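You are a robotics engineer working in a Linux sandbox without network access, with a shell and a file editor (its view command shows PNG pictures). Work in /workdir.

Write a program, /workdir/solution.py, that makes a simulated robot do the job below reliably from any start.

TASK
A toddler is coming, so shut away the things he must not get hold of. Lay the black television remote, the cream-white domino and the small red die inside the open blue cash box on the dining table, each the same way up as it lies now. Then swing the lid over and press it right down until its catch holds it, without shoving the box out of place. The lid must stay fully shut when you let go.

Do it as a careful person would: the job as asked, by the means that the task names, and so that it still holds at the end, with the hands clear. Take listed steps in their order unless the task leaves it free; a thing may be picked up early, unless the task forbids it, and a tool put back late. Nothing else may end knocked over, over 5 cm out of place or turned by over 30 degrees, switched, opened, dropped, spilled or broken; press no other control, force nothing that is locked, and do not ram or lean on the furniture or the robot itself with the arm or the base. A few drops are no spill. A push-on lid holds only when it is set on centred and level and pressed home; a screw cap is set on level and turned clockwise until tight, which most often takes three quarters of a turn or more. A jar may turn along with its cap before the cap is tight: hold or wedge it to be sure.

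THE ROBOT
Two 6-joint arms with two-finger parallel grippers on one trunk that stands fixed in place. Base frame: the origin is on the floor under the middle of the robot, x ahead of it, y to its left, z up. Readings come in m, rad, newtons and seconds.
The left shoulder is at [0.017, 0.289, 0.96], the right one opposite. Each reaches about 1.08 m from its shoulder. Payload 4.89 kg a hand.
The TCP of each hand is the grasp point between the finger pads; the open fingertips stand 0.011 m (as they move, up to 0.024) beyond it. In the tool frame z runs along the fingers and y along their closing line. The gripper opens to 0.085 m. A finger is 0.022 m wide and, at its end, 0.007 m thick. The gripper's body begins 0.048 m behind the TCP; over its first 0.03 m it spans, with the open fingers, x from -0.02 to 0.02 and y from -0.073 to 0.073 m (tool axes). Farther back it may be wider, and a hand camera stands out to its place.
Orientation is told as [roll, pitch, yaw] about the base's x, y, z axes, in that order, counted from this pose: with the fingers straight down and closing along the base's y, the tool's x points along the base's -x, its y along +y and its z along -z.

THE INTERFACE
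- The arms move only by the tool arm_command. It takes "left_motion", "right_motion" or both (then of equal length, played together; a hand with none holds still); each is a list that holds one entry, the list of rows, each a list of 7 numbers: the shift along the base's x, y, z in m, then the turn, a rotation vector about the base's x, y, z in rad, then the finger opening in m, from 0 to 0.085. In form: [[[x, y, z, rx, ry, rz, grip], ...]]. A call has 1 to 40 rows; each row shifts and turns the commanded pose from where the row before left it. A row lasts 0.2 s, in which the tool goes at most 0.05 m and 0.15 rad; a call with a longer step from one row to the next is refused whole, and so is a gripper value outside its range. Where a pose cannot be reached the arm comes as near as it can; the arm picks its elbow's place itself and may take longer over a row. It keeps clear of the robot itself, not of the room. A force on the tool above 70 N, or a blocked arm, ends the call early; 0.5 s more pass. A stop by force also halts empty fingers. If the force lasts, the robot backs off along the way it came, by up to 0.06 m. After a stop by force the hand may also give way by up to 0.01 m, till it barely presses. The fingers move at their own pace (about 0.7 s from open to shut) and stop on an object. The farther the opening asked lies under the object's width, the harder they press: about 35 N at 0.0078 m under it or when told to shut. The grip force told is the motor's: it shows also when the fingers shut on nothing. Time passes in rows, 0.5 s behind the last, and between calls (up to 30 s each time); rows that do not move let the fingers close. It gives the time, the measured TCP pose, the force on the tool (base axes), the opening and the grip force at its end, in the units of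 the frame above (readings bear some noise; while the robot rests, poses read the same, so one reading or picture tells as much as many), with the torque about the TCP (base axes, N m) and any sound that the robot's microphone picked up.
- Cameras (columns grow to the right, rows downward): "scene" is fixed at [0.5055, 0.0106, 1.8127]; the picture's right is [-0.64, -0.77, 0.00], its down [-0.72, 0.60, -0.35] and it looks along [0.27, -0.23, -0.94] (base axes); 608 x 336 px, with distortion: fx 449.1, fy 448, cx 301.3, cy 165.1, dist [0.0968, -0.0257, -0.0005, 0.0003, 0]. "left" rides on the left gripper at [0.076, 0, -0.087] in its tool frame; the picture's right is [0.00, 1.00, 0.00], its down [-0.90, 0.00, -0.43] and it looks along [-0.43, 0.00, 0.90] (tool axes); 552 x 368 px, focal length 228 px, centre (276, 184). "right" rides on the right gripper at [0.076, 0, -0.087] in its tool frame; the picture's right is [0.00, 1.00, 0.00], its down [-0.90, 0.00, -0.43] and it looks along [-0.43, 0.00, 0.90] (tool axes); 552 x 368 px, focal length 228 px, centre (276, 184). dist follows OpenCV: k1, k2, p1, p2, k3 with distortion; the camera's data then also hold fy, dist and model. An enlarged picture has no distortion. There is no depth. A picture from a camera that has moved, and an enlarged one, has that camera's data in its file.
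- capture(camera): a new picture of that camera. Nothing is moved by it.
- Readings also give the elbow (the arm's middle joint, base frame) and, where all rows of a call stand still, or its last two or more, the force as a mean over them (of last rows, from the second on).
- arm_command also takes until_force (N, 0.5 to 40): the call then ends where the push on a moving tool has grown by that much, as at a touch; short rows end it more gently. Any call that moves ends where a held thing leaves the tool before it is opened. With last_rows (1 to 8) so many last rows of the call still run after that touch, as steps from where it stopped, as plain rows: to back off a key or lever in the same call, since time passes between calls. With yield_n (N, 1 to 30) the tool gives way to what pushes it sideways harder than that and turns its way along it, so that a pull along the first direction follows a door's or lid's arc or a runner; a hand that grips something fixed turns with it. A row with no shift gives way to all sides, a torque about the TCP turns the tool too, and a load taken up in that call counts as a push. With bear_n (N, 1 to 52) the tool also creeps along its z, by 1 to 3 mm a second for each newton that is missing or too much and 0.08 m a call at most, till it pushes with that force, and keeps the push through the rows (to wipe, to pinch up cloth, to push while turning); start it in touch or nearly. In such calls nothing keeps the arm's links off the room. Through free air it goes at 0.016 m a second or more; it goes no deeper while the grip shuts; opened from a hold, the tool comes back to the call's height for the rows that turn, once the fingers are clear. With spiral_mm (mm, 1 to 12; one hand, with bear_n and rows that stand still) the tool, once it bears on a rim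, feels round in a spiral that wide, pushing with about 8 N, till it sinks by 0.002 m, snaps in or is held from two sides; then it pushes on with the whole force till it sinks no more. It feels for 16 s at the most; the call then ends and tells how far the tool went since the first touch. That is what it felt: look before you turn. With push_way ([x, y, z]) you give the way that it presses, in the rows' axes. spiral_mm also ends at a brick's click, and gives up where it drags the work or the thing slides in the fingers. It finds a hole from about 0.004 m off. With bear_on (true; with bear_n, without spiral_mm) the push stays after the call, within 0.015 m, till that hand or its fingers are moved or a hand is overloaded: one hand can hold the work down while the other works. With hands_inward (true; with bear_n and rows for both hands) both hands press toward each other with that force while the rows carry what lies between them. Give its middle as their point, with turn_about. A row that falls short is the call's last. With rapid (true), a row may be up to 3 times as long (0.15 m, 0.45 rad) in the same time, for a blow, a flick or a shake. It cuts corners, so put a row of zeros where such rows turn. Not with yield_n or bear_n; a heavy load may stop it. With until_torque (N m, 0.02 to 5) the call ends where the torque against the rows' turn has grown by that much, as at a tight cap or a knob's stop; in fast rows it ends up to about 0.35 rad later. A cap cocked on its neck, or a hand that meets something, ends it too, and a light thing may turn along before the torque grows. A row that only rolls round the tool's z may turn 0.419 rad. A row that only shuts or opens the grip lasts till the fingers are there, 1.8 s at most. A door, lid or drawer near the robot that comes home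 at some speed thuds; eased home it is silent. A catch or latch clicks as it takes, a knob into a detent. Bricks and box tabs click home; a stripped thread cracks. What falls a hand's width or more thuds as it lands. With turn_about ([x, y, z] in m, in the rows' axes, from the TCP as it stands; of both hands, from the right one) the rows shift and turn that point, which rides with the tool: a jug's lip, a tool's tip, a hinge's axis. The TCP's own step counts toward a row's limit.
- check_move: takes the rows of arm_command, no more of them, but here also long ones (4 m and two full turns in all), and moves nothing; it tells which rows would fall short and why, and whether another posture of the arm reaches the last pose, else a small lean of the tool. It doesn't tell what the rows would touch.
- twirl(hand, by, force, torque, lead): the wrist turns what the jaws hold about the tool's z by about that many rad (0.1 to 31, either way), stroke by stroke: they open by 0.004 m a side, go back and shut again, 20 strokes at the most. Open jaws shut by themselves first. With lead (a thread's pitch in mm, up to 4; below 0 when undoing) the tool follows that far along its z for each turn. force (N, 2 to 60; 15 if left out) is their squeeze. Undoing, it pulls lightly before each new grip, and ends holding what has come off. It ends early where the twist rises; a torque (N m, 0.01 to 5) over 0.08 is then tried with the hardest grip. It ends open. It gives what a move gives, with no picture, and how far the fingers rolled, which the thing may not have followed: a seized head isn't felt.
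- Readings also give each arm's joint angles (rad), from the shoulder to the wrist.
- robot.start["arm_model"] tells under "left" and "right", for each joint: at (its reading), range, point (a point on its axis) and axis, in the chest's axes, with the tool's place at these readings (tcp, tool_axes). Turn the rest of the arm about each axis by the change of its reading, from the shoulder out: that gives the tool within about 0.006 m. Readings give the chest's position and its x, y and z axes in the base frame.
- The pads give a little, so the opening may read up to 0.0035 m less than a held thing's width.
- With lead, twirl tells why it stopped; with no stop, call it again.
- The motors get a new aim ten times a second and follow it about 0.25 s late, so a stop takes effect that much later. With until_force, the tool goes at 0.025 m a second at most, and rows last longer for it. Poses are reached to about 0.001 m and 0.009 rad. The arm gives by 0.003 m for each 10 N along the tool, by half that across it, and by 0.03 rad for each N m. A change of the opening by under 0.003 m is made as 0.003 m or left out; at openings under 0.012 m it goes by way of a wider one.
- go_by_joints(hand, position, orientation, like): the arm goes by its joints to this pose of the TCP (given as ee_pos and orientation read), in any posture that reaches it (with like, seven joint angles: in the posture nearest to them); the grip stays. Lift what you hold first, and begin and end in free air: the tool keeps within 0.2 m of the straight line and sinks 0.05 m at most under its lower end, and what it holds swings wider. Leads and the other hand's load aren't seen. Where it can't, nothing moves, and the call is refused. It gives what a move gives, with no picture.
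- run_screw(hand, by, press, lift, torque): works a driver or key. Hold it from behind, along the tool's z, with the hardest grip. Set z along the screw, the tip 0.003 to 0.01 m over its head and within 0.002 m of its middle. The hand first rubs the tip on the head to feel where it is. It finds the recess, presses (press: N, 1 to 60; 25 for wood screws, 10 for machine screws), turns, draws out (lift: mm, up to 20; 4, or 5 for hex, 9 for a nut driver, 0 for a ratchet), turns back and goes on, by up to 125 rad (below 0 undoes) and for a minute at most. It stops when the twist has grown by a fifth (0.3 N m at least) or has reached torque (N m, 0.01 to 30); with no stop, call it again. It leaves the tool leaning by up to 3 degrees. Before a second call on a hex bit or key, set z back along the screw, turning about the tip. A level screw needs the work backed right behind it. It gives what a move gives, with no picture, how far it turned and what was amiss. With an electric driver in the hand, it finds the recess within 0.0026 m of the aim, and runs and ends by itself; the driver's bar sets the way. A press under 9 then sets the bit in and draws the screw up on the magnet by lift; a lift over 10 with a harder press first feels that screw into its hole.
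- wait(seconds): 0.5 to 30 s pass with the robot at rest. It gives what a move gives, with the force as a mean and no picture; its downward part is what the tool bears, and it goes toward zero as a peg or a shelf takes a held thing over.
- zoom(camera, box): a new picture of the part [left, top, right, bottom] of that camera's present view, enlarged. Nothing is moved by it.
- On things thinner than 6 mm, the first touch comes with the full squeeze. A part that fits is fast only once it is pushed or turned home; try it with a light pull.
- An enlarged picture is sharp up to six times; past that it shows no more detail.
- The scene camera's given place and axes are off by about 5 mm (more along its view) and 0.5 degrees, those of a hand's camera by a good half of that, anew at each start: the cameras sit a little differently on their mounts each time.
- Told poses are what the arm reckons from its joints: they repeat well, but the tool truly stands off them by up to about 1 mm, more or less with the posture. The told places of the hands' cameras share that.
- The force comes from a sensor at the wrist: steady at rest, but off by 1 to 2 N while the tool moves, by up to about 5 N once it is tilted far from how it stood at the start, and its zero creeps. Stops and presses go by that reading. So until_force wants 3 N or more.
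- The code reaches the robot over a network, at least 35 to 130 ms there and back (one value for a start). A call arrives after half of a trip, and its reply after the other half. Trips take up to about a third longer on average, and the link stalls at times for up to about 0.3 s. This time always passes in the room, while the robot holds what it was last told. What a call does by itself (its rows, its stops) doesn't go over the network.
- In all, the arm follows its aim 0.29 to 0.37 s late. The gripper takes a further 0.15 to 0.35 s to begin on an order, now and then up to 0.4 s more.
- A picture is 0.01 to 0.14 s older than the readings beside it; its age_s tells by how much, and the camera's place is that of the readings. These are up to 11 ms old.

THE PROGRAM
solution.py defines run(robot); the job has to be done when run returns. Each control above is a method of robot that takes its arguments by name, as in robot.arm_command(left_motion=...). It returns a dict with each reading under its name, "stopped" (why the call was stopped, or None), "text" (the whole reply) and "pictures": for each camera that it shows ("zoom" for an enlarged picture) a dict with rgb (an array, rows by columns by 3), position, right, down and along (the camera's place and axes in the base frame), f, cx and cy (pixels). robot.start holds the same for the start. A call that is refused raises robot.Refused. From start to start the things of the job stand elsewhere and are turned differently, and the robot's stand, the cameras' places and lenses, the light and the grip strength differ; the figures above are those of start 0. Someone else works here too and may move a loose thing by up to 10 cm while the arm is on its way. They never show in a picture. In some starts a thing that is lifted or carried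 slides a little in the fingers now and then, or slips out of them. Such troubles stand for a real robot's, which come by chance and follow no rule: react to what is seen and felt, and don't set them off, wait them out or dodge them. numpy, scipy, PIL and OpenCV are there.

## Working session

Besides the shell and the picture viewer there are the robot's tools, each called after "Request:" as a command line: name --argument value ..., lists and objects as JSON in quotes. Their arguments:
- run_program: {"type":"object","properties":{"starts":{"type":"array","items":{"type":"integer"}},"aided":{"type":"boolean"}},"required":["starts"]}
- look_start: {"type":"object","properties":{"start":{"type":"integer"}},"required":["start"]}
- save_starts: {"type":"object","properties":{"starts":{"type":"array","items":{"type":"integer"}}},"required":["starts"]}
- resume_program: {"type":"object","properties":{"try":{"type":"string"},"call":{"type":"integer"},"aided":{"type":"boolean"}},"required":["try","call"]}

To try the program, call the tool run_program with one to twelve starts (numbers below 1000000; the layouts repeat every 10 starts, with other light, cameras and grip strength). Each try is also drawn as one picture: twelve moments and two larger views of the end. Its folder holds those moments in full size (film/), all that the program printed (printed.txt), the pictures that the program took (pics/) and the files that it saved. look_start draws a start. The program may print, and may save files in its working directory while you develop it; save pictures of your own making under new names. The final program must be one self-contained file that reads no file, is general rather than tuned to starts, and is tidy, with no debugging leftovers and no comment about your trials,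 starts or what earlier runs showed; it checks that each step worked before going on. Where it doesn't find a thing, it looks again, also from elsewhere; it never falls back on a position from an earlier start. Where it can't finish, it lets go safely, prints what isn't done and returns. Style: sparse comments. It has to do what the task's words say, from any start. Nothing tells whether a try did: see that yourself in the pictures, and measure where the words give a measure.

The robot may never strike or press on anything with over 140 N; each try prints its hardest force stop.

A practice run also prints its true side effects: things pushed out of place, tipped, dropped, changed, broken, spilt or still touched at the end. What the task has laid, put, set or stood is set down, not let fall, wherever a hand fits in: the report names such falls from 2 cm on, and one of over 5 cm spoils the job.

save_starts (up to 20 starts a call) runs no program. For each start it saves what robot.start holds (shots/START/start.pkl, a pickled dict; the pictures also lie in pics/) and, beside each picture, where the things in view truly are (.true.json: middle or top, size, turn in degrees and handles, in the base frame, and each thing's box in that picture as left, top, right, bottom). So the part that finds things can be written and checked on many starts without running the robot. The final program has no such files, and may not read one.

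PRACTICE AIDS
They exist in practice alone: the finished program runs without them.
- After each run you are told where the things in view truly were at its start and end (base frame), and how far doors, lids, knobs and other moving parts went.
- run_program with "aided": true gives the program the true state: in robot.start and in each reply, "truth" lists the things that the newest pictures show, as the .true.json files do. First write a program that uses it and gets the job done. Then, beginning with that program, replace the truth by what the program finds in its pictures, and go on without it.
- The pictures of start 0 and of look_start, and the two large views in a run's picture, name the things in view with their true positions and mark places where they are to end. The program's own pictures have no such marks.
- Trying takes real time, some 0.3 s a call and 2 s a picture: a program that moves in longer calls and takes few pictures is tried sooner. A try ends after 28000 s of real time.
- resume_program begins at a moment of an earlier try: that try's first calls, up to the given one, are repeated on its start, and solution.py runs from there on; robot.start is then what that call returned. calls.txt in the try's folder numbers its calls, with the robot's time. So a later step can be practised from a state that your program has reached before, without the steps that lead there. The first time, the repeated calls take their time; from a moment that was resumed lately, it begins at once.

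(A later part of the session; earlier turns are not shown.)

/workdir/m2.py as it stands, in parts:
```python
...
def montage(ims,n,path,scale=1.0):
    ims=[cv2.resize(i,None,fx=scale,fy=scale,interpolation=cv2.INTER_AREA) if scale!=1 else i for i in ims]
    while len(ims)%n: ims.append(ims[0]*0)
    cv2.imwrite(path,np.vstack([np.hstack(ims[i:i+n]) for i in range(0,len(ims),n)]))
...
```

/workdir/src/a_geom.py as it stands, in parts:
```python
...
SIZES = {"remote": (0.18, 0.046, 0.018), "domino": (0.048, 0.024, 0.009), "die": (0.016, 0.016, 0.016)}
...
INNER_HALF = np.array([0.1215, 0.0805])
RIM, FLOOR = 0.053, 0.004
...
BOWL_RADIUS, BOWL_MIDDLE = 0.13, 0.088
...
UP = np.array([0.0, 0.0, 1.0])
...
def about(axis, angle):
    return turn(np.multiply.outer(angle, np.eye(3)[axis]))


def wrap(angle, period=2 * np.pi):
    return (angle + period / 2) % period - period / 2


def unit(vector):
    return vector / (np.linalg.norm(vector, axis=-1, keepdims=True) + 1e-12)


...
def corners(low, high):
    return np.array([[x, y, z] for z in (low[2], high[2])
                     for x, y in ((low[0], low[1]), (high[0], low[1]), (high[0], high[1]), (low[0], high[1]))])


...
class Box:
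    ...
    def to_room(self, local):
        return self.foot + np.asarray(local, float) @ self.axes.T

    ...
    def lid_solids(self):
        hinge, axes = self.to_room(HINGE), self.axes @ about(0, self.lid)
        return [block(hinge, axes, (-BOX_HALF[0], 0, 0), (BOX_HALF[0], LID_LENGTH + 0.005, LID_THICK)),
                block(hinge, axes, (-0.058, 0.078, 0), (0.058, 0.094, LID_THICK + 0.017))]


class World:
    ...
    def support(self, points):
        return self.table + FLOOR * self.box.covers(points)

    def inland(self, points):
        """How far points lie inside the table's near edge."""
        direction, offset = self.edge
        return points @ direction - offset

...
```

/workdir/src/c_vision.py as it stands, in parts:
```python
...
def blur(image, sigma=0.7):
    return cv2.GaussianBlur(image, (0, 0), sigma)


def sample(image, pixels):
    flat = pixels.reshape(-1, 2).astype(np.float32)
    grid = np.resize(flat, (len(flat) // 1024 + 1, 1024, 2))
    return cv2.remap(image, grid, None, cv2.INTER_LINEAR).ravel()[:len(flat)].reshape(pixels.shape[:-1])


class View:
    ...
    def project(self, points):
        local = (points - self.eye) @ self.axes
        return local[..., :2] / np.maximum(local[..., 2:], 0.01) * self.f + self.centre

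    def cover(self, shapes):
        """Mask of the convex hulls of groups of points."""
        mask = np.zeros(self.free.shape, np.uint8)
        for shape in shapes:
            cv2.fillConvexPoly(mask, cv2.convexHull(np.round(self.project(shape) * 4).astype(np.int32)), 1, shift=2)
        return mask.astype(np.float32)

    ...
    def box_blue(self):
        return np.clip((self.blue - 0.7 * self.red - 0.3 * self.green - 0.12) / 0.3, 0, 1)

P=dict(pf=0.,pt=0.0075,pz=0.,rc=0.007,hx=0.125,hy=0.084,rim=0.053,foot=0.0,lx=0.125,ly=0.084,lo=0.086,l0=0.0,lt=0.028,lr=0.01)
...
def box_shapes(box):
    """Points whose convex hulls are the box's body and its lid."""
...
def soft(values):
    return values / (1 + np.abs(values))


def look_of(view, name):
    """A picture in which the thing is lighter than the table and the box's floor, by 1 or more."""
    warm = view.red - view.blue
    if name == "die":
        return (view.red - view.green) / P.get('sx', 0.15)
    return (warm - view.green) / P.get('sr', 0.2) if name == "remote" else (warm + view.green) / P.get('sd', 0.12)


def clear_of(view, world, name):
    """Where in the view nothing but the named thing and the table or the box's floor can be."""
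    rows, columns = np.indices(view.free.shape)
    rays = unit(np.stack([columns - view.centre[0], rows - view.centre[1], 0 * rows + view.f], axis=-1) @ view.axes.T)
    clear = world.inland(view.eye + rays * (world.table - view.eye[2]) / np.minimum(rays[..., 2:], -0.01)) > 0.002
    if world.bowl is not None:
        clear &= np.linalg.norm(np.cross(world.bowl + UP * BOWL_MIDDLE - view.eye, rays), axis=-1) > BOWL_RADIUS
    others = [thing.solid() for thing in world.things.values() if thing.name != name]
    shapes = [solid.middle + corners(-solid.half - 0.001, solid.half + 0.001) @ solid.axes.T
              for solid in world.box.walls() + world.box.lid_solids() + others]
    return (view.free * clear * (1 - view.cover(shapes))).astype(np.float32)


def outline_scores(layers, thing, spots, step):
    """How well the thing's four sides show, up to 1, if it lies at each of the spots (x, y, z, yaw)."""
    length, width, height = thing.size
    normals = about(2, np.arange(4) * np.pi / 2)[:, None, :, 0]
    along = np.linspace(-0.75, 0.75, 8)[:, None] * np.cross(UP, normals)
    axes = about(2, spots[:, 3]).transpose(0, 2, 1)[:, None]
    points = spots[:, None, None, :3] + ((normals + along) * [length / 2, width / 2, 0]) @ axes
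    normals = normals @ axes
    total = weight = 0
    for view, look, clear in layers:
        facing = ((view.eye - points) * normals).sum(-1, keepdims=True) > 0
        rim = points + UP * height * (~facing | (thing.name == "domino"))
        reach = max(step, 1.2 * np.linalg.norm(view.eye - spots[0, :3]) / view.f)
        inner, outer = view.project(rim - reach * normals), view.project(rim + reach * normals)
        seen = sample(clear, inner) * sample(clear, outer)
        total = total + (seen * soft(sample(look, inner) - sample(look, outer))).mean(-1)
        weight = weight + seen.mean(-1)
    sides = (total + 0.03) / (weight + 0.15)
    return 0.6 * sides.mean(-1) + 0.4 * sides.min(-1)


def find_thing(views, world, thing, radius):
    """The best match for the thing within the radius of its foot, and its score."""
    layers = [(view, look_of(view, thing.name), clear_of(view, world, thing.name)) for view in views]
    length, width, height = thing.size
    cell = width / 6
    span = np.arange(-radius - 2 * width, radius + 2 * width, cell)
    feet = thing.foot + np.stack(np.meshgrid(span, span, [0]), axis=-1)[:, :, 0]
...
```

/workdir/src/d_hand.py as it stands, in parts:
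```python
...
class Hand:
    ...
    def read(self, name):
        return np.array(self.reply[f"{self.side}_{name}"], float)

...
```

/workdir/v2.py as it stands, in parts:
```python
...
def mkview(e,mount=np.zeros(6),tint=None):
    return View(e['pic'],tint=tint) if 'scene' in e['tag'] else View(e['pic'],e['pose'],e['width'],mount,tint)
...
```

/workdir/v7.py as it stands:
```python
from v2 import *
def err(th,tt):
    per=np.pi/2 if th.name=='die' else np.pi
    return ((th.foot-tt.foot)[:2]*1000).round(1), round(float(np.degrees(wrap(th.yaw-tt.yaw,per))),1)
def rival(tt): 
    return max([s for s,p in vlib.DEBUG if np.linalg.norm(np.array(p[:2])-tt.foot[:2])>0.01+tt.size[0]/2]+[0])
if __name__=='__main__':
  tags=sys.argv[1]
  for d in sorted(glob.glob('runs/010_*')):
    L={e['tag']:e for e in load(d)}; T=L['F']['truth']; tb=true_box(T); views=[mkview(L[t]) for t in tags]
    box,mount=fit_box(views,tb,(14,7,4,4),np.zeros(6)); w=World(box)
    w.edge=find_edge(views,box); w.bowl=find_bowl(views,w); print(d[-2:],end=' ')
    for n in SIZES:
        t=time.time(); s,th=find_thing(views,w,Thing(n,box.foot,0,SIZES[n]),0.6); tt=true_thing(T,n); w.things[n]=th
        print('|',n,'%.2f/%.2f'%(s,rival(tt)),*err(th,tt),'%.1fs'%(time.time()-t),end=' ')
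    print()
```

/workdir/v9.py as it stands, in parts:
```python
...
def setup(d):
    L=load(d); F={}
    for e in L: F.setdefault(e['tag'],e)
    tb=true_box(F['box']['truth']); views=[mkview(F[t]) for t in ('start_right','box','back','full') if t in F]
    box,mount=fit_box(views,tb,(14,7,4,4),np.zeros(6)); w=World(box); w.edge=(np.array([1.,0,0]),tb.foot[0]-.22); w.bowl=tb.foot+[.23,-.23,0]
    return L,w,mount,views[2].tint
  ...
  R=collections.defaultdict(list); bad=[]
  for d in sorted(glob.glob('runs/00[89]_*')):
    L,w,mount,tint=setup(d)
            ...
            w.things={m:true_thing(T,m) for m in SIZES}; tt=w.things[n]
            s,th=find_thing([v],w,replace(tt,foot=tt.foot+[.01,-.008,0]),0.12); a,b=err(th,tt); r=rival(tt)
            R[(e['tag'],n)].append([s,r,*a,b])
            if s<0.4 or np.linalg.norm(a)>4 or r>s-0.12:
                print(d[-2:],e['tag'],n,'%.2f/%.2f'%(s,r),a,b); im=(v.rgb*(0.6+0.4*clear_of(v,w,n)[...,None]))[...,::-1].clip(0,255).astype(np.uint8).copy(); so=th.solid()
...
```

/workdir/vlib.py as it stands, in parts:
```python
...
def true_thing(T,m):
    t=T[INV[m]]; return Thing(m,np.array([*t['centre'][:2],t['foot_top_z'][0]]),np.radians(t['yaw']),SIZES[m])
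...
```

View /workdir/v/a.png

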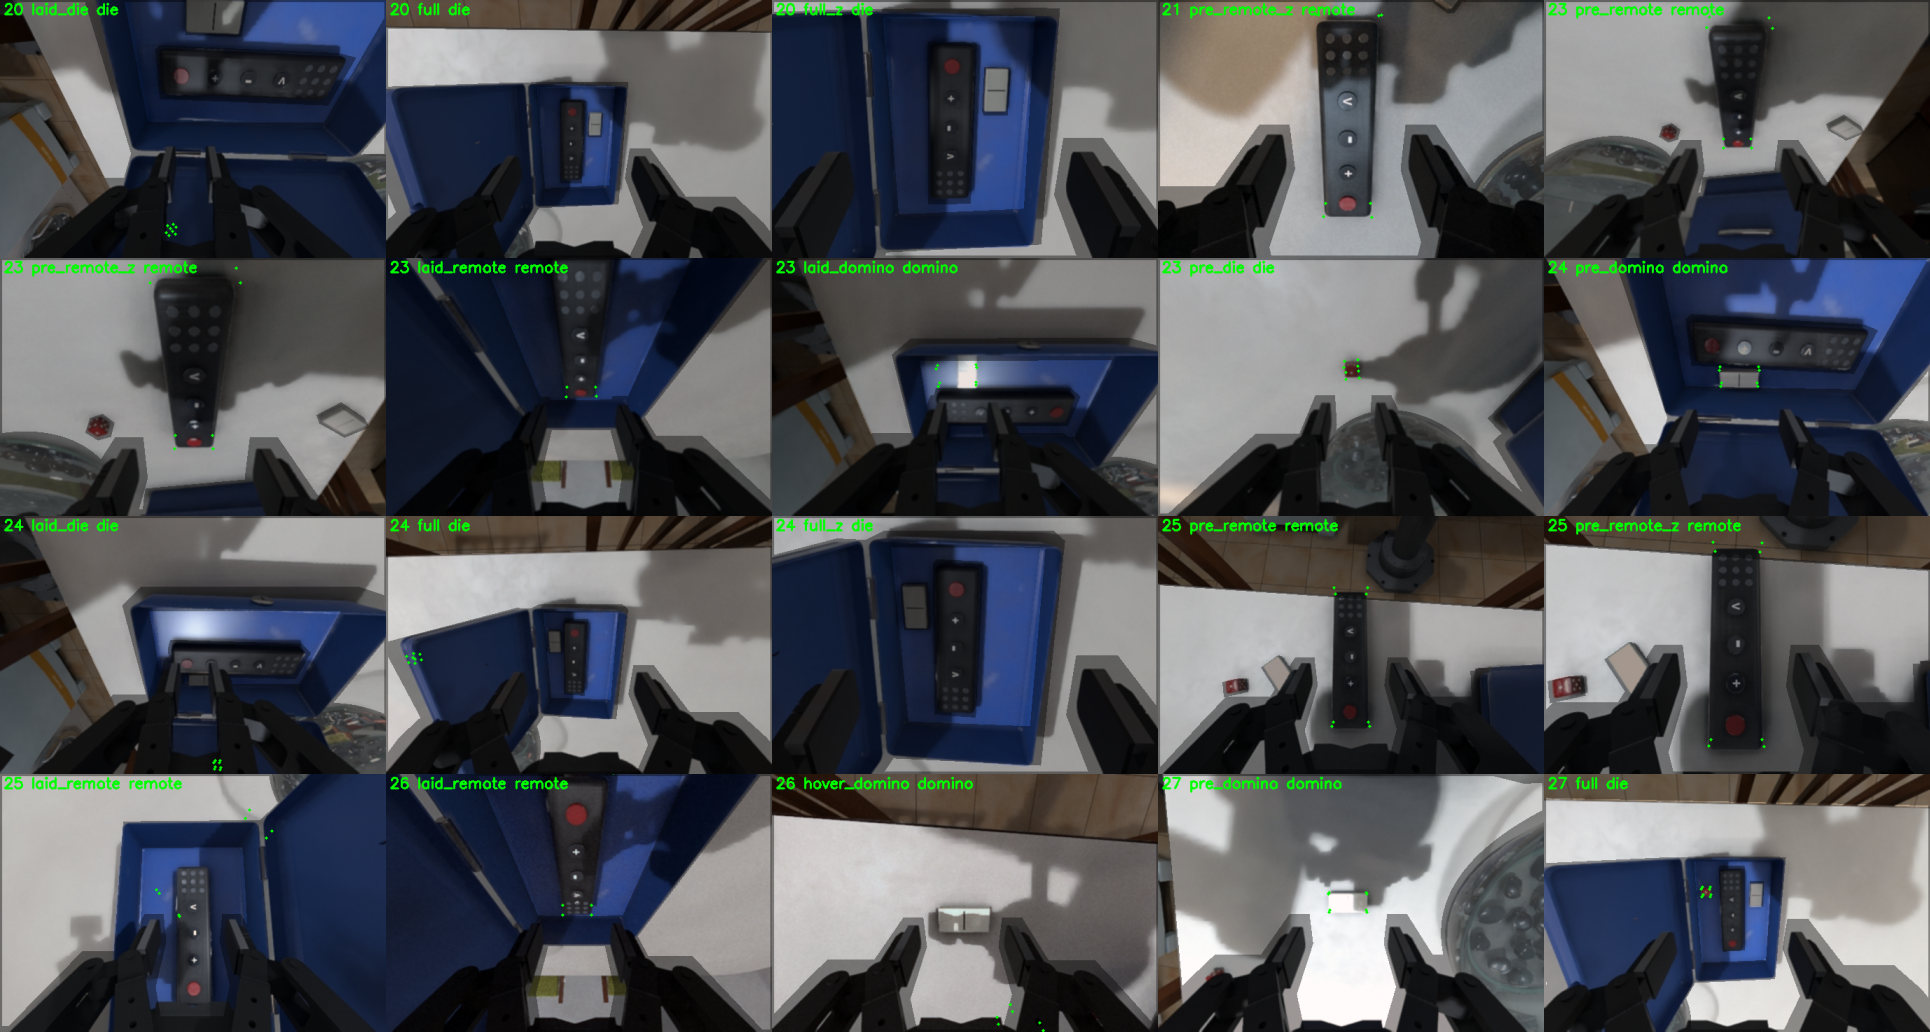

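```bash
cd /workdir && python - <<'E'
s=open('src/c_vision.py').read()
a=s.index("def clear_of")
s=s[:a]+'''def clear_of(view, world, name):
    """Where in the view nothing but the named thing and the table or the box's inside can be."""
    rows, columns = np.indices(view.free.shape)
    rays = unit(np.stack([columns - view.centre[0], rows - view.centre[1], 0 * rows + view.f], axis=-1) @ view.axes.T)
    clear = world.inland(view.eye + rays * (world.table - view.eye[2]) / np.minimum(rays[..., 2:], -0.01)) > 0.002
    if world.bowl is not None:
        clear &= np.linalg.norm(np.cross(world.bowl + UP * BOWL_MIDDLE - view.eye, rays), axis=-1) > BOWL_RADIUS
    body, lid = box_shapes(world.box)
    mouth = world.box.to_room(corners((*-INNER_HALF, RIM), (*INNER_HALF, RIM)))
    others = [thing.solid() for thing in world.things.values() if thing.name != name]
    shapes = [solid.middle + corners(-solid.half - 0.001, solid.half + 0.001) @ solid.axes.T
              for solid in world.box.lid_solids() + others]
    clear = clear * (1 - cv2.dilate(view.cover([body]), np.ones((3, 3)))) + view.cover([mouth])
    return view.free * clear * (1 - view.cover(shapes)) > 0


def outline_scores(layers, thing, spots, step, count=8):
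    """How well the thing's four sides show, up to 1, if it lies at each of the spots (x, y, z, yaw)."""
    length, width, height = thing.size
    normals = about(2, np.arange(4) * np.pi / 2)[:, None, :, 0]
    along = np.linspace(-0.75, 0.75, count)[:, None] * np.cross(UP, normals)
    axes = about(2, spots[:, 3]).transpose(0, 2, 1)[:, None]
    points = spots[:, None, None, :3] + ((normals + along) * [length / 2, width / 2, 0]) @ axes
    normals = normals @ axes
    total = weight = 0
    for view, look in layers:
        facing = ((view.eye - points[:, :, :1]) * normals).sum(-1, keepdims=True) > 0
        rim = points + UP * height * (~facing | (thing.name == "domino"))
        reach = max(step, 1.2 * np.linalg.norm(view.eye - spots[0, :3]) / view.f)
        contrast = soft(sample(look, view.project(rim - reach * normals)) - sample(look, view.project(rim + reach * normals)))
        total, weight = total + np.nansum(contrast, axis=-1) / count, weight + np.isfinite(contrast).mean(-1)
    sides = (total + 0.03) / (weight + 0.15)
    return 0.6 * sides.mean(-1) + 0.4 * sides.min(-1)


def likely_spots(layers, world, thing, radius):
    """A few distinct spots within the radius of the thing's foot where its outline fits roughly."""
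    length, width, height = thing.size
    cell = width / 6
    span = np.arange(-radius, radius, cell)
    feet = thing.foot + np.stack(np.meshgrid(span, span, [0]), axis=-1)[:, :, 0]
    feet[..., 2] = world.support(feet)
    edges = []
    for view, look in layers:
        slopes = np.gradient(sample(look, view.project(feet + UP * height / 2)))
        edges.append(soft(np.hypot(*slopes)) ** 2)
    edges = np.nansum(edges, axis=0) / (np.isfinite(edges).sum(0) + 0.3)
    busy = blur(edges, np.sqrt(length * width) / cell / 2) * (world.inland(feet) < 0.5)
    feet = feet.reshape(-1, 3)[np.argsort(-busy.ravel())[:P.get('n', 1500)]]
    yaws = np.arange(0, np.pi if length > width else np.pi / 2, 2.5 * cell / length)
    spots = np.c_[np.repeat(feet, len(yaws), axis=0), np.tile(yaws, len(feet))]
    scores, best = outline_scores(layers, thing, spots, cell, 3), []
    for _ in range(6):
        best.append(spots[scores.argmax()])
        scores[np.linalg.norm(spots[:, :2] - best[-1][:2], axis=1) < width] = -1
    return best


def find_thing(views, world, thing, radius, known=True):
    """The best match for the thing near its foot, and its score; where it is known to lie counts for more."""
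    layers = [(view, np.where(clear_of(view, world, thing.name), look_of(view, thing.name), np.nan)) for view in views]
    length, width, _ = thing.size
    random, found = np.random.default_rng(0), []
    for spot in [np.r_[thing.foot, thing.yaw]] * known + likely_spots(layers, world, thing, radius):
        spots, scores = spot[None], np.zeros(1)
        for scale in width / 6 * np.array([1, 1, 0.6, 0.35, 0.2, 0.1]):
            spots = np.repeat(spots[np.argsort(-scores)[:4]], 40, axis=0)
            spots[1:] += scale * random.normal(size=spots[1:].shape) * [0.7, 0.7, 0, 2 / length]
            spots[:, 2] = world.support(spots[:, :3])
            moved = np.linalg.norm(spots[:, :2] - thing.foot[:2], axis=1) + abs(wrap(spots[:, 3] - thing.yaw, np.pi)) * (length - width) / 2
            scores = outline_scores(layers, thing, spots, max(scale, width / P.get('fine', 16))) + known * 0.12 * np.exp(-(moved / width) ** 2)
        found.append((scores.max(), spots[scores.argmax()]))
    global DEBUG; DEBUG = found
    score, spot = max(found, key=lambda entry: entry[0])
    return score, replace(thing, foot=spot[:3], yaw=wrap(spot[3], np.pi))
'''
s=s.replace("cv2.remap(image, grid, None, cv2.INTER_LINEAR)","cv2.remap(image, grid, None, cv2.INTER_LINEAR, borderMode=cv2.BORDER_REPLICATE)")
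open('src/c_vision.py','w').write(s)
E
sed -i 's/Thing(n,box.foot,0,SIZES\[n\]),0.6)/Thing(n,box.foot,0,SIZES[n]),0.6,False)/' v7.py
sed -i 's/tt.foot+\[.01,-.008,0\]/tt.foot+[.002,-.002,0]/; s/if s<0.4 or np.linalg.norm(a)>4 or/if s<0.48 or np.linalg.norm(a)>5.5 or/' v9.py
(python v7.py ABCD > a.txt &  python v9.py '(pre|hover|laid)_.*|full.*' > b.txt; wait); cat a.txt b.txt
```

```text
36 | remote 0.65/0.24 [-1.   0.6] 0.1 0.4s | domino 0.65/0.29 [-0.1 -0.8] -1.0 0.3s | die 0.56/0.23 [0.7 0.7] 12.8 0.2s 
37 | remote 0.63/0.30 [-2.1  1.6] 0.4 0.4s | domino 0.64/0.29 [-2.7 -0.9] -0.8 0.2s | die 0.53/0.20 [-1.3 -0.2] -0.4 0.2s 
38 | remote 0.62/0.26 [-0.2 -1.3] 0.5 0.4s | domino 0.70/0.30 [ 0.1 -2.2] 0.2 0.2s | die 0.66/0.26 [-0.1 -2.1] 3.6 0.2s 
39 | remote 0.60/0.23 [-1.  -0.2] 0.1 0.4s | domino 0.61/0.32 [-1.3 -1.9] 0.6 0.2s | die 0.57/0.27 [ 0.9 -1.6] 4.7 0.2s 
40 | remote 0.62/0.25 [-0.6 -0.9] -0.1 0.4s | domino 0.66/0.29 [-0.7 -0.4] -0.3 0.3s | die 0.61/0.21 [ 0.8 -0.5] -4.0 0.2s 
41 | remote 0.65/0.26 [ 0.1 -0.9] 0.1 0.4s | domino 0.67/0.30 [ 0.9 -1.4] -0.5 0.3s | die 0.62/0.19 [ 0.3 -0.3] -7.3 0.2s 
42 | remote 0.65/0.25 [ 0.8 -1. ] -0.8 0.4s | domino 0.66/0.26 [ 0.1 -1.7] 0.1 0.3s | die 0.60/0.22 [ 2.8 -1.3] -1.4 0.2s 
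43 | remote 0.64/0.23 [-0.5  0. ] 0.4 0.4s | domino 0.70/0.31 [ 0.2 -0.7] -0.2 0.3s | die 0.52/0.23 [1.9 0.5] -12.4 0.2s 
44 | remote 0.67/0.24 [-1.5  0.2] 0.6 0.4s | domino 0.69/0.31 [-1.1 -0.1] -0.7 0.2s | die 0.61/0.23 [ 0.6 -0. ] -4.7 0.2s 
45 | remote 0.43/0.28 [0.  0.5] 2.8 0.4s | domino 0.70/0.30 [-0.2 -1. ] -0.1 0.3s | die 0.65/0.24 [ 0.5 -1.2] -3.8 0.2s 
46 | remote 0.65/0.25 [-0.2 -0.9] 0.4 0.4s | domino 0.69/0.26 [ 0.5 -3.1] 0.3 0.3s | die 0.60/0.18 [-0.3 -1.5] 3.1 0.2s 
47 | remote 0.70/0.25 [-2.1  0.5] -0.2 0.4s | domino 0.67/0.30 [-2.2 -1.1] 0.3 0.3s | die 0.62/0.29 [-0.9 -1.4] 0.1 0.2s 
20 laid_die die 0.32/0.20 [ 2. -2.] 0.0
20 full die 0.32/0.20 [ 2. -2.] 0.0
20 full_z die 0.32/0.20 [ 2. -2.] 0.0
23 laid_remote remote 0.52/0.27 [-7.6 -0.2] 0.2
24 laid_die die 0.32/0.20 [ 2. -2.] 0.0
24 full die 0.32/0.20 [ 2. -2.] 0.0
24 full_z die 0.32/0.20 [ 2. -2.] 0.0
25 pre_remote remote 0.53/0.00 [-5.7 -0.5] -0.3
25 laid_remote remote 0.43/0.00 [ 2.  -2.9] 1.3
28 pre_remote remote 0.65/0.31 [  3.4 -12.7] -0.0
28 pre_remote_z remote 0.53/0.31 [  4.  -15.5] -0.0
28 hover_remote remote 0.49/0.33 [  5.6 -21.5] 0.6
28 laid_remote remote 0.51/0.32 [-14.2  -0.7] 0.1
29 full die 0.32/0.27 [ 2. -2.] 0.0
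29 full_z die 0.32/0.27 [ 2. -2.] 0.0
30 hover_remote remote 0.56/0.30 [-3.  -6.5] -3.6
31 pre_remote remote 0.54/0.30 [ 5.6 -6.9] -0.1
31 pre_remote_z remote 0.54/0.23 [ 4.9 -6.1] -0.4
31 hover_domino domino 0.35/0.35 [-96.5  75.6] 71.7
32 pre_remote remote 0.54/0.31 [ 3.5 -6.9] -1.2
32 pre_remote_z remote 0.53/0.32 [ 7.9 -7.2] 0.1
32 hover_die die 0.44/0.19 [-1.1 -1.7] 9.8
33 laid_remote remote 0.75/0.00 [ 5.2 -1.9] 0.1
35 hover_remote remote 0.53/0.31 [-6.1  0.2] -0.1
('pre_remote', 'remote') 17 score min 0.53 med 0.76 rival max 0.36 rms [2.9 4.3 0.5] max [ 5.7 12.7  1.2]
('pre_remote_z', 'remote') 17 score min 0.52 med 0.78 rival max 0.37 rms [2.9 4.8 0.3] max [ 7.9 15.5  1. ]
('laid_remote', 'remote') 15 score min 0.43 med 0.53 rival max 0.34 rms [5.  1.2 0.6] max [14.2  2.9  1.3]
('pre_domino', 'domino') 16 score min 0.59 med 0.79 rival max 0.55 rms [1.1 1.8 1.5] max [3.6 4.1 4.2]
('pre_domino_z', 'domino') 16 score min 0.65 med 0.81 rival max 0.42 rms [1.3 1.9 1.4] max [3.8 3.8 3.6]
('laid_domino', 'domino') 15 score min 0.51 med 0.94 rival max 0.47 rms [0.7 1.8 0.6] max [1.3 4.8 1.5]
('pre_die', 'die') 17 score min 0.49 med 0.68 rival max 0.31 rms [1.4 1.  2.4] max [3.6 1.7 5.9]
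('pre_die_z', 'die') 17 score min 0.55 med 0.67 rival max 0.35 rms [1.2 1.  5.8] max [ 2.9  1.8 17.9]
('laid_die', 'die') 14 score min 0.32 med 0.81 rival max 0.27 rms [1.3 1.5 2.7] max [2.  2.8 7.3]
('full', 'remote') 15 score min 0.56 med 0.70 rival max 0.30 rms [1.7 1.9 1.1] max [4.4 3.8 3.5]
('full', 'domino') 15 score min 0.92 med 0.93 rival max 0.38 rms [1.5 1.5 0.6] max [4.2 3.2 1. ]
('full', 'die') 15 score min 0.32 med 0.83 rival max 0.29 rms [2.2 2.1 4.2] max [ 3.9  3.7 11.4]
('full_z', 'remote') 15 score min 0.57 med 0.74 rival max 0.34 rms [2.  1.4 0.8] max [4.8 3.1 2. ]
('full_z', 'domino') 15 score min 0.94 med 0.95 rival max 0.44 rms [1.5 1.5 0.4] max [4.3 3.1 1.2]
('full_z', 'die') 15 score min 0.32 med 0.77 rival max 0.28 rms [2.  1.8 2.5] max [4.  2.8 5.1]
('hover_remote', 'remote') 11 score min 0.49 med 0.65 rival max 0.37 rms [3.3 7.3 1.2] max [ 6.1 21.5  3.6]
('hover_domino', 'domino') 10 score min 0.35 med 0.83 rival max 0.50 rms [30.5 24.  22.7] max [96.5 75.6 71.7]
('hover_die', 'die') 12 score min 0.44 med 0.62 rival max 0.29 rms [1.4 1.  5.4] max [ 3.1  1.7 14.1]
```

View /workdir/v/a.png

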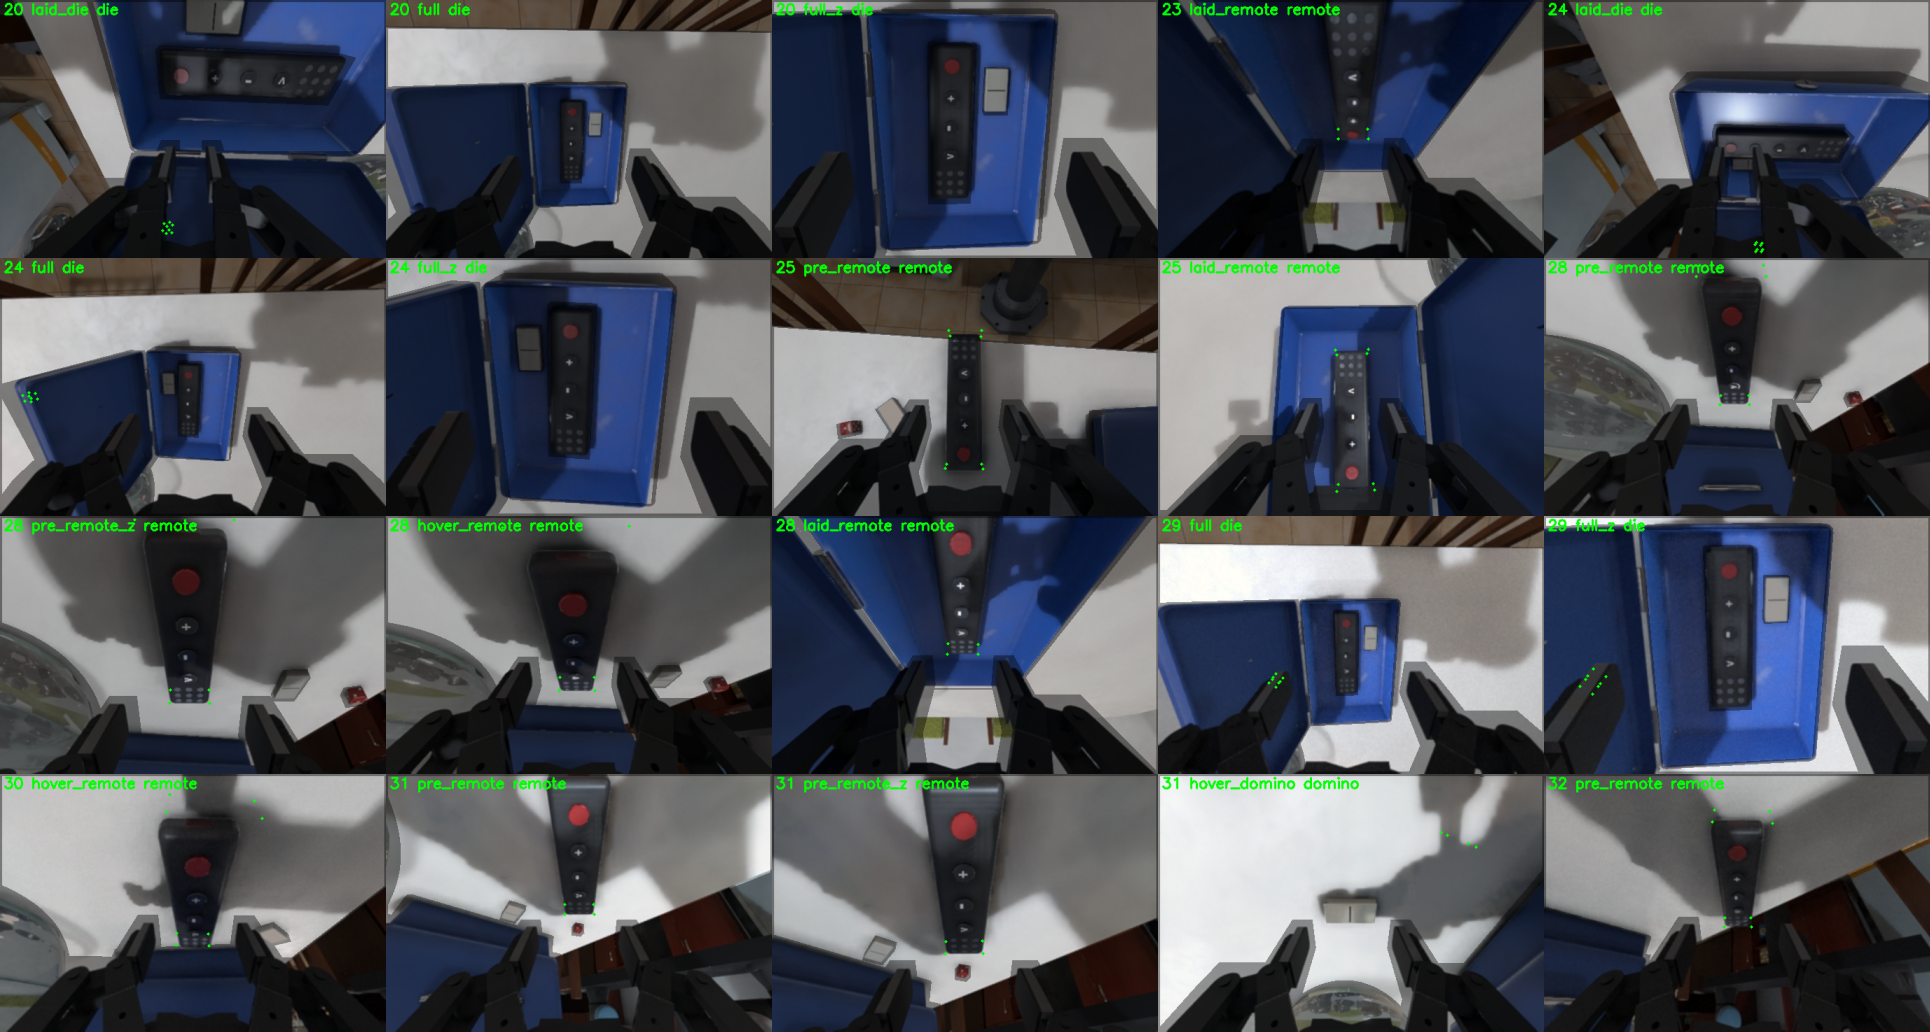

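```bash
cd /workdir && python - <<'E'
s=open('src/c_vision.py').read()
s=s.replace('''    warm = view.red - view.blue
    if name == "die":
        return (view.red - view.green) / P.get('sx', 0.15)
    return (warm - view.green) / P.get('sr', 0.2) if name == "remote" else (warm + view.green) / P.get('sd', 0.12)
''','''    if name == "remote":
        return -view.green / 0.2 - 10 * view.box_blue()
    return (view.red - view.green) / 0.15 if name == "die" else (view.red - view.blue + view.green) / 0.12
''')
s=s.replace('''    total = weight = 0
    for view, look in layers:
        facing''','''    total = weight = marks = 0
    for view, look in layers:
        facing''')
s=s.replace('''        total, weight = total + np.nansum(contrast, axis=-1) / count, weight + np.isfinite(contrast).mean(-1)
    sides = (total + 0.03) / (weight + 0.15)
    return 0.6 * sides.mean(-1) + 0.4 * sides.min(-1)
''','''        if thing.name == "domino":
            # In a shadow the domino is darker than the table, but its dark middle line still shows.
            contrast = np.maximum(contrast, -0.35 * contrast)
            bar = (rim[:, 0] + rim[:, 2, ::-1]) / 2
            left, middle, right = (sample(look, view.project(bar + k * (0.002 + reach) * normals[:, 0])) for k in (-1, 0, 1))
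            marks = marks + np.nansum(soft(np.minimum(left, right) - middle).clip(0), axis=-1) / count
        total, weight = total + np.nansum(contrast, axis=-1) / count, weight + np.isfinite(contrast).mean(-1)
    sides = (total + 0.03) / (weight + 0.15)
    return 0.6 * sides.mean(-1) + 0.4 * sides.min(-1) + 0.25 * marks / (weight.mean(-1) + 0.15)
''')
open('src/c_vision.py','w').write(s)
E
(python v7.py ABCD > a.txt &  python v9.py '(pre|hover|laid)_.*|full.*' > b.txt; wait); cut -d'|' -f1,3 a.txt; cat b.txt
cat > v10.py <<'E'
from v9 import *
ims=[]
for d in sorted(glob.glob('runs/00[89]_*')):
    L,w,mount,tint=setup(d)
    for e in L:
        if e['tag'] not in ('pre_die_z','far_die','full_z','pre_die'): continue
        T=e['truth']; v=mkview(e,mount,tint); w.things={m:true_thing(T,m) for m in SIZES}; tt=w.things['die']
        s,th=find_thing([v],w,tt,0.03)
        if s<0.45: continue
        g=np.linspace(-.014,.014,140); pts=th.foot+np.stack(np.meshgrid(g,g,[.016]),-1)[:,:,0]@about(2,th.yaw).T
        im=np.stack([sample(np.ascontiguousarray(v.rgb[...,k]),v.project(pts)) for k in (2,1,0)],-1).clip(0,255).astype(np.uint8)
        cv2.rectangle(im,(30,30),(110,110),(0,255,0),1); cv2.putText(im,d[-2:]+e['tag'],(2,12),0,0.45,(255,0,0),1); ims.append(im)
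montage(ims,12,'v/a.png',1.15)
E
python v10.py
```

```text
36 | domino 0.75/0.29 [-0.2 -0.6] -0.9 0.3s 
37 | domino 0.74/0.36 [-2.1 -1. ] -1.5 0.3s 
38 | domino 0.82/0.31 [-0.1 -1.9] 0.2 0.3s 
39 | domino 0.69/0.39 [-1.  -1.3] 0.9 0.3s 
40 | domino 0.75/0.31 [-0.6 -0.4] 0.4 0.3s 
41 | domino 0.80/0.31 [ 0.8 -0.7] -0.4 0.3s 
42 | domino 0.79/0.34 [ 0.3 -1.1] 1.7 0.3s 
43 | domino 0.79/0.30 [ 0.  -0.5] -0.2 0.3s 
44 | domino 0.81/0.33 [-1.  -0.1] -0.0 0.3s 
45 | domino 0.85/0.33 [ 0.1 -1. ] -0.2 0.3s 
46 | domino 0.81/0.37 [ 0.4 -2.5] 1.4 0.3s 
47 | domino 0.81/0.36 [-1.7 -1.1] 0.9 0.3s 
20 pre_remote remote 0.43/0.29 [0.3 1.4] -0.7
20 pre_remote_z remote 0.41/0.34 [ 2.6 -0.6] -5.3
20 laid_die die 0.32/0.20 [ 2. -2.] 0.0
20 full die 0.32/0.20 [ 2. -2.] 0.0
20 full_z die 0.32/0.20 [ 2. -2.] 0.0
23 laid_remote remote 0.58/0.32 [-7.9 -0.2] -0.3
24 laid_die die 0.32/0.20 [ 2. -2.] 0.0
24 full die 0.32/0.20 [ 2. -2.] 0.0
24 full_z die 0.32/0.20 [ 2. -2.] 0.0
26 laid_remote remote 0.59/0.00 [-7.2  1.1] -0.2
28 pre_remote remote 0.67/0.31 [  3.4 -12.7] -0.0
28 pre_remote_z remote 0.54/0.38 [  3.9 -15. ] -0.3
28 hover_remote remote 0.49/0.35 [  5.7 -21.5] 0.5
28 laid_remote remote 0.55/0.37 [-16.4  -0.8] -0.7
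28 full remote 0.81/0.30 [-5.1 -2.1] -0.1
28 full_z remote 0.89/0.34 [-5.3 -1.7] -0.5
29 laid_remote remote 0.57/0.00 [-6.2  0.6] -1.0
29 full die 0.32/0.27 [ 2. -2.] 0.0
29 full_z die 0.32/0.27 [ 2. -2.] 0.0
31 pre_remote remote 0.55/0.26 [ 5.7 -6.3] -0.2
31 pre_remote_z remote 0.54/0.28 [ 5.  -5.1] -0.8
31 laid_remote remote 0.57/0.33 [-8.5 -1.4] -0.6
32 pre_remote remote 0.56/0.31 [ 5.  -5.7] -0.0
32 pre_remote_z remote 0.57/0.32 [ 9.2 -9.7] 0.5
32 laid_remote remote 0.57/0.34 [-8.5  0.5] -0.4
32 hover_die die 0.44/0.19 [-1.1 -1.7] 9.8
34 laid_remote remote 0.57/0.36 [-7.8  0.1] -0.3
35 hover_remote remote 0.53/0.32 [-5.9  0.2] 0.6
('pre_remote', 'remote') 17 score min 0.43 med 0.76 rival max 0.36 rms [2.7 4.1 0.5] max [ 5.7 12.7  1.3]
('pre_remote_z', 'remote') 17 score min 0.41 med 0.78 rival max 0.38 rms [3.1 4.8 1.4] max [ 9.2 15.   5.3]
('laid_remote', 'remote') 15 score min 0.52 med 0.58 rival max 0.37 rms [6.8 0.9 0.6] max [16.4  1.9  1.1]
('pre_domino', 'domino') 16 score min 0.70 med 0.95 rival max 0.56 rms [1.2 1.6 1.2] max [3.6 4.2 2.9]
('pre_domino_z', 'domino') 16 score min 0.79 med 0.99 rival max 0.41 rms [1.2 1.5 1.3] max [4.  3.6 3.5]
('laid_domino', 'domino') 15 score min 0.51 med 1.09 rival max 0.48 rms [0.7 1.8 0.6] max [1.2 4.8 1.5]
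('pre_die', 'die') 17 score min 0.49 med 0.68 rival max 0.31 rms [1.4 1.  2.4] max [3.6 1.7 5.9]
('pre_die_z', 'die') 17 score min 0.55 med 0.67 rival max 0.35 rms [1.2 1.  5.8] max [ 2.9  1.8 17.9]
('laid_die', 'die') 14 score min 0.32 med 0.81 rival max 0.27 rms [1.3 1.5 2.7] max [2.  2.8 7.3]
('full', 'remote') 15 score min 0.57 med 0.77 rival max 0.30 rms [2.3 1.3 0.6] max [5.1 2.3 1. ]
('full', 'domino') 15 score min 1.02 med 1.07 rival max 0.54 rms [1.5 1.4 0.7] max [4.3 3.  1.4]
('full', 'die') 15 score min 0.32 med 0.83 rival max 0.29 rms [2.2 2.1 4.2] max [ 3.9  3.7 11.4]
('full_z', 'remote') 15 score min 0.59 med 0.85 rival max 0.37 rms [2.2 1.1 0.7] max [5.3 2.3 1.5]
('full_z', 'domino') 15 score min 1.10 med 1.12 rival max 0.60 rms [1.5 1.4 0.4] max [4.2 2.8 1. ]
('full_z', 'die') 15 score min 0.32 med 0.77 rival max 0.28 rms [2.  1.8 2.5] max [4.  2.8 5.1]
('hover_remote', 'remote') 11 score min 0.49 med 0.64 rival max 0.37 rms [3.2 6.9 0.4] max [ 5.9 21.5  0.7]
('hover_domino', 'domino') 10 score min 0.67 med 1.00 rival max 0.44 rms [1.4 1.6 0.6] max [3.4 3.6 1.3]
('hover_die', 'die') 12 score min 0.44 med 0.62 rival max 0.29 rms [1.4 1.  5.4] max [ 3.1  1.7 14.1]
```

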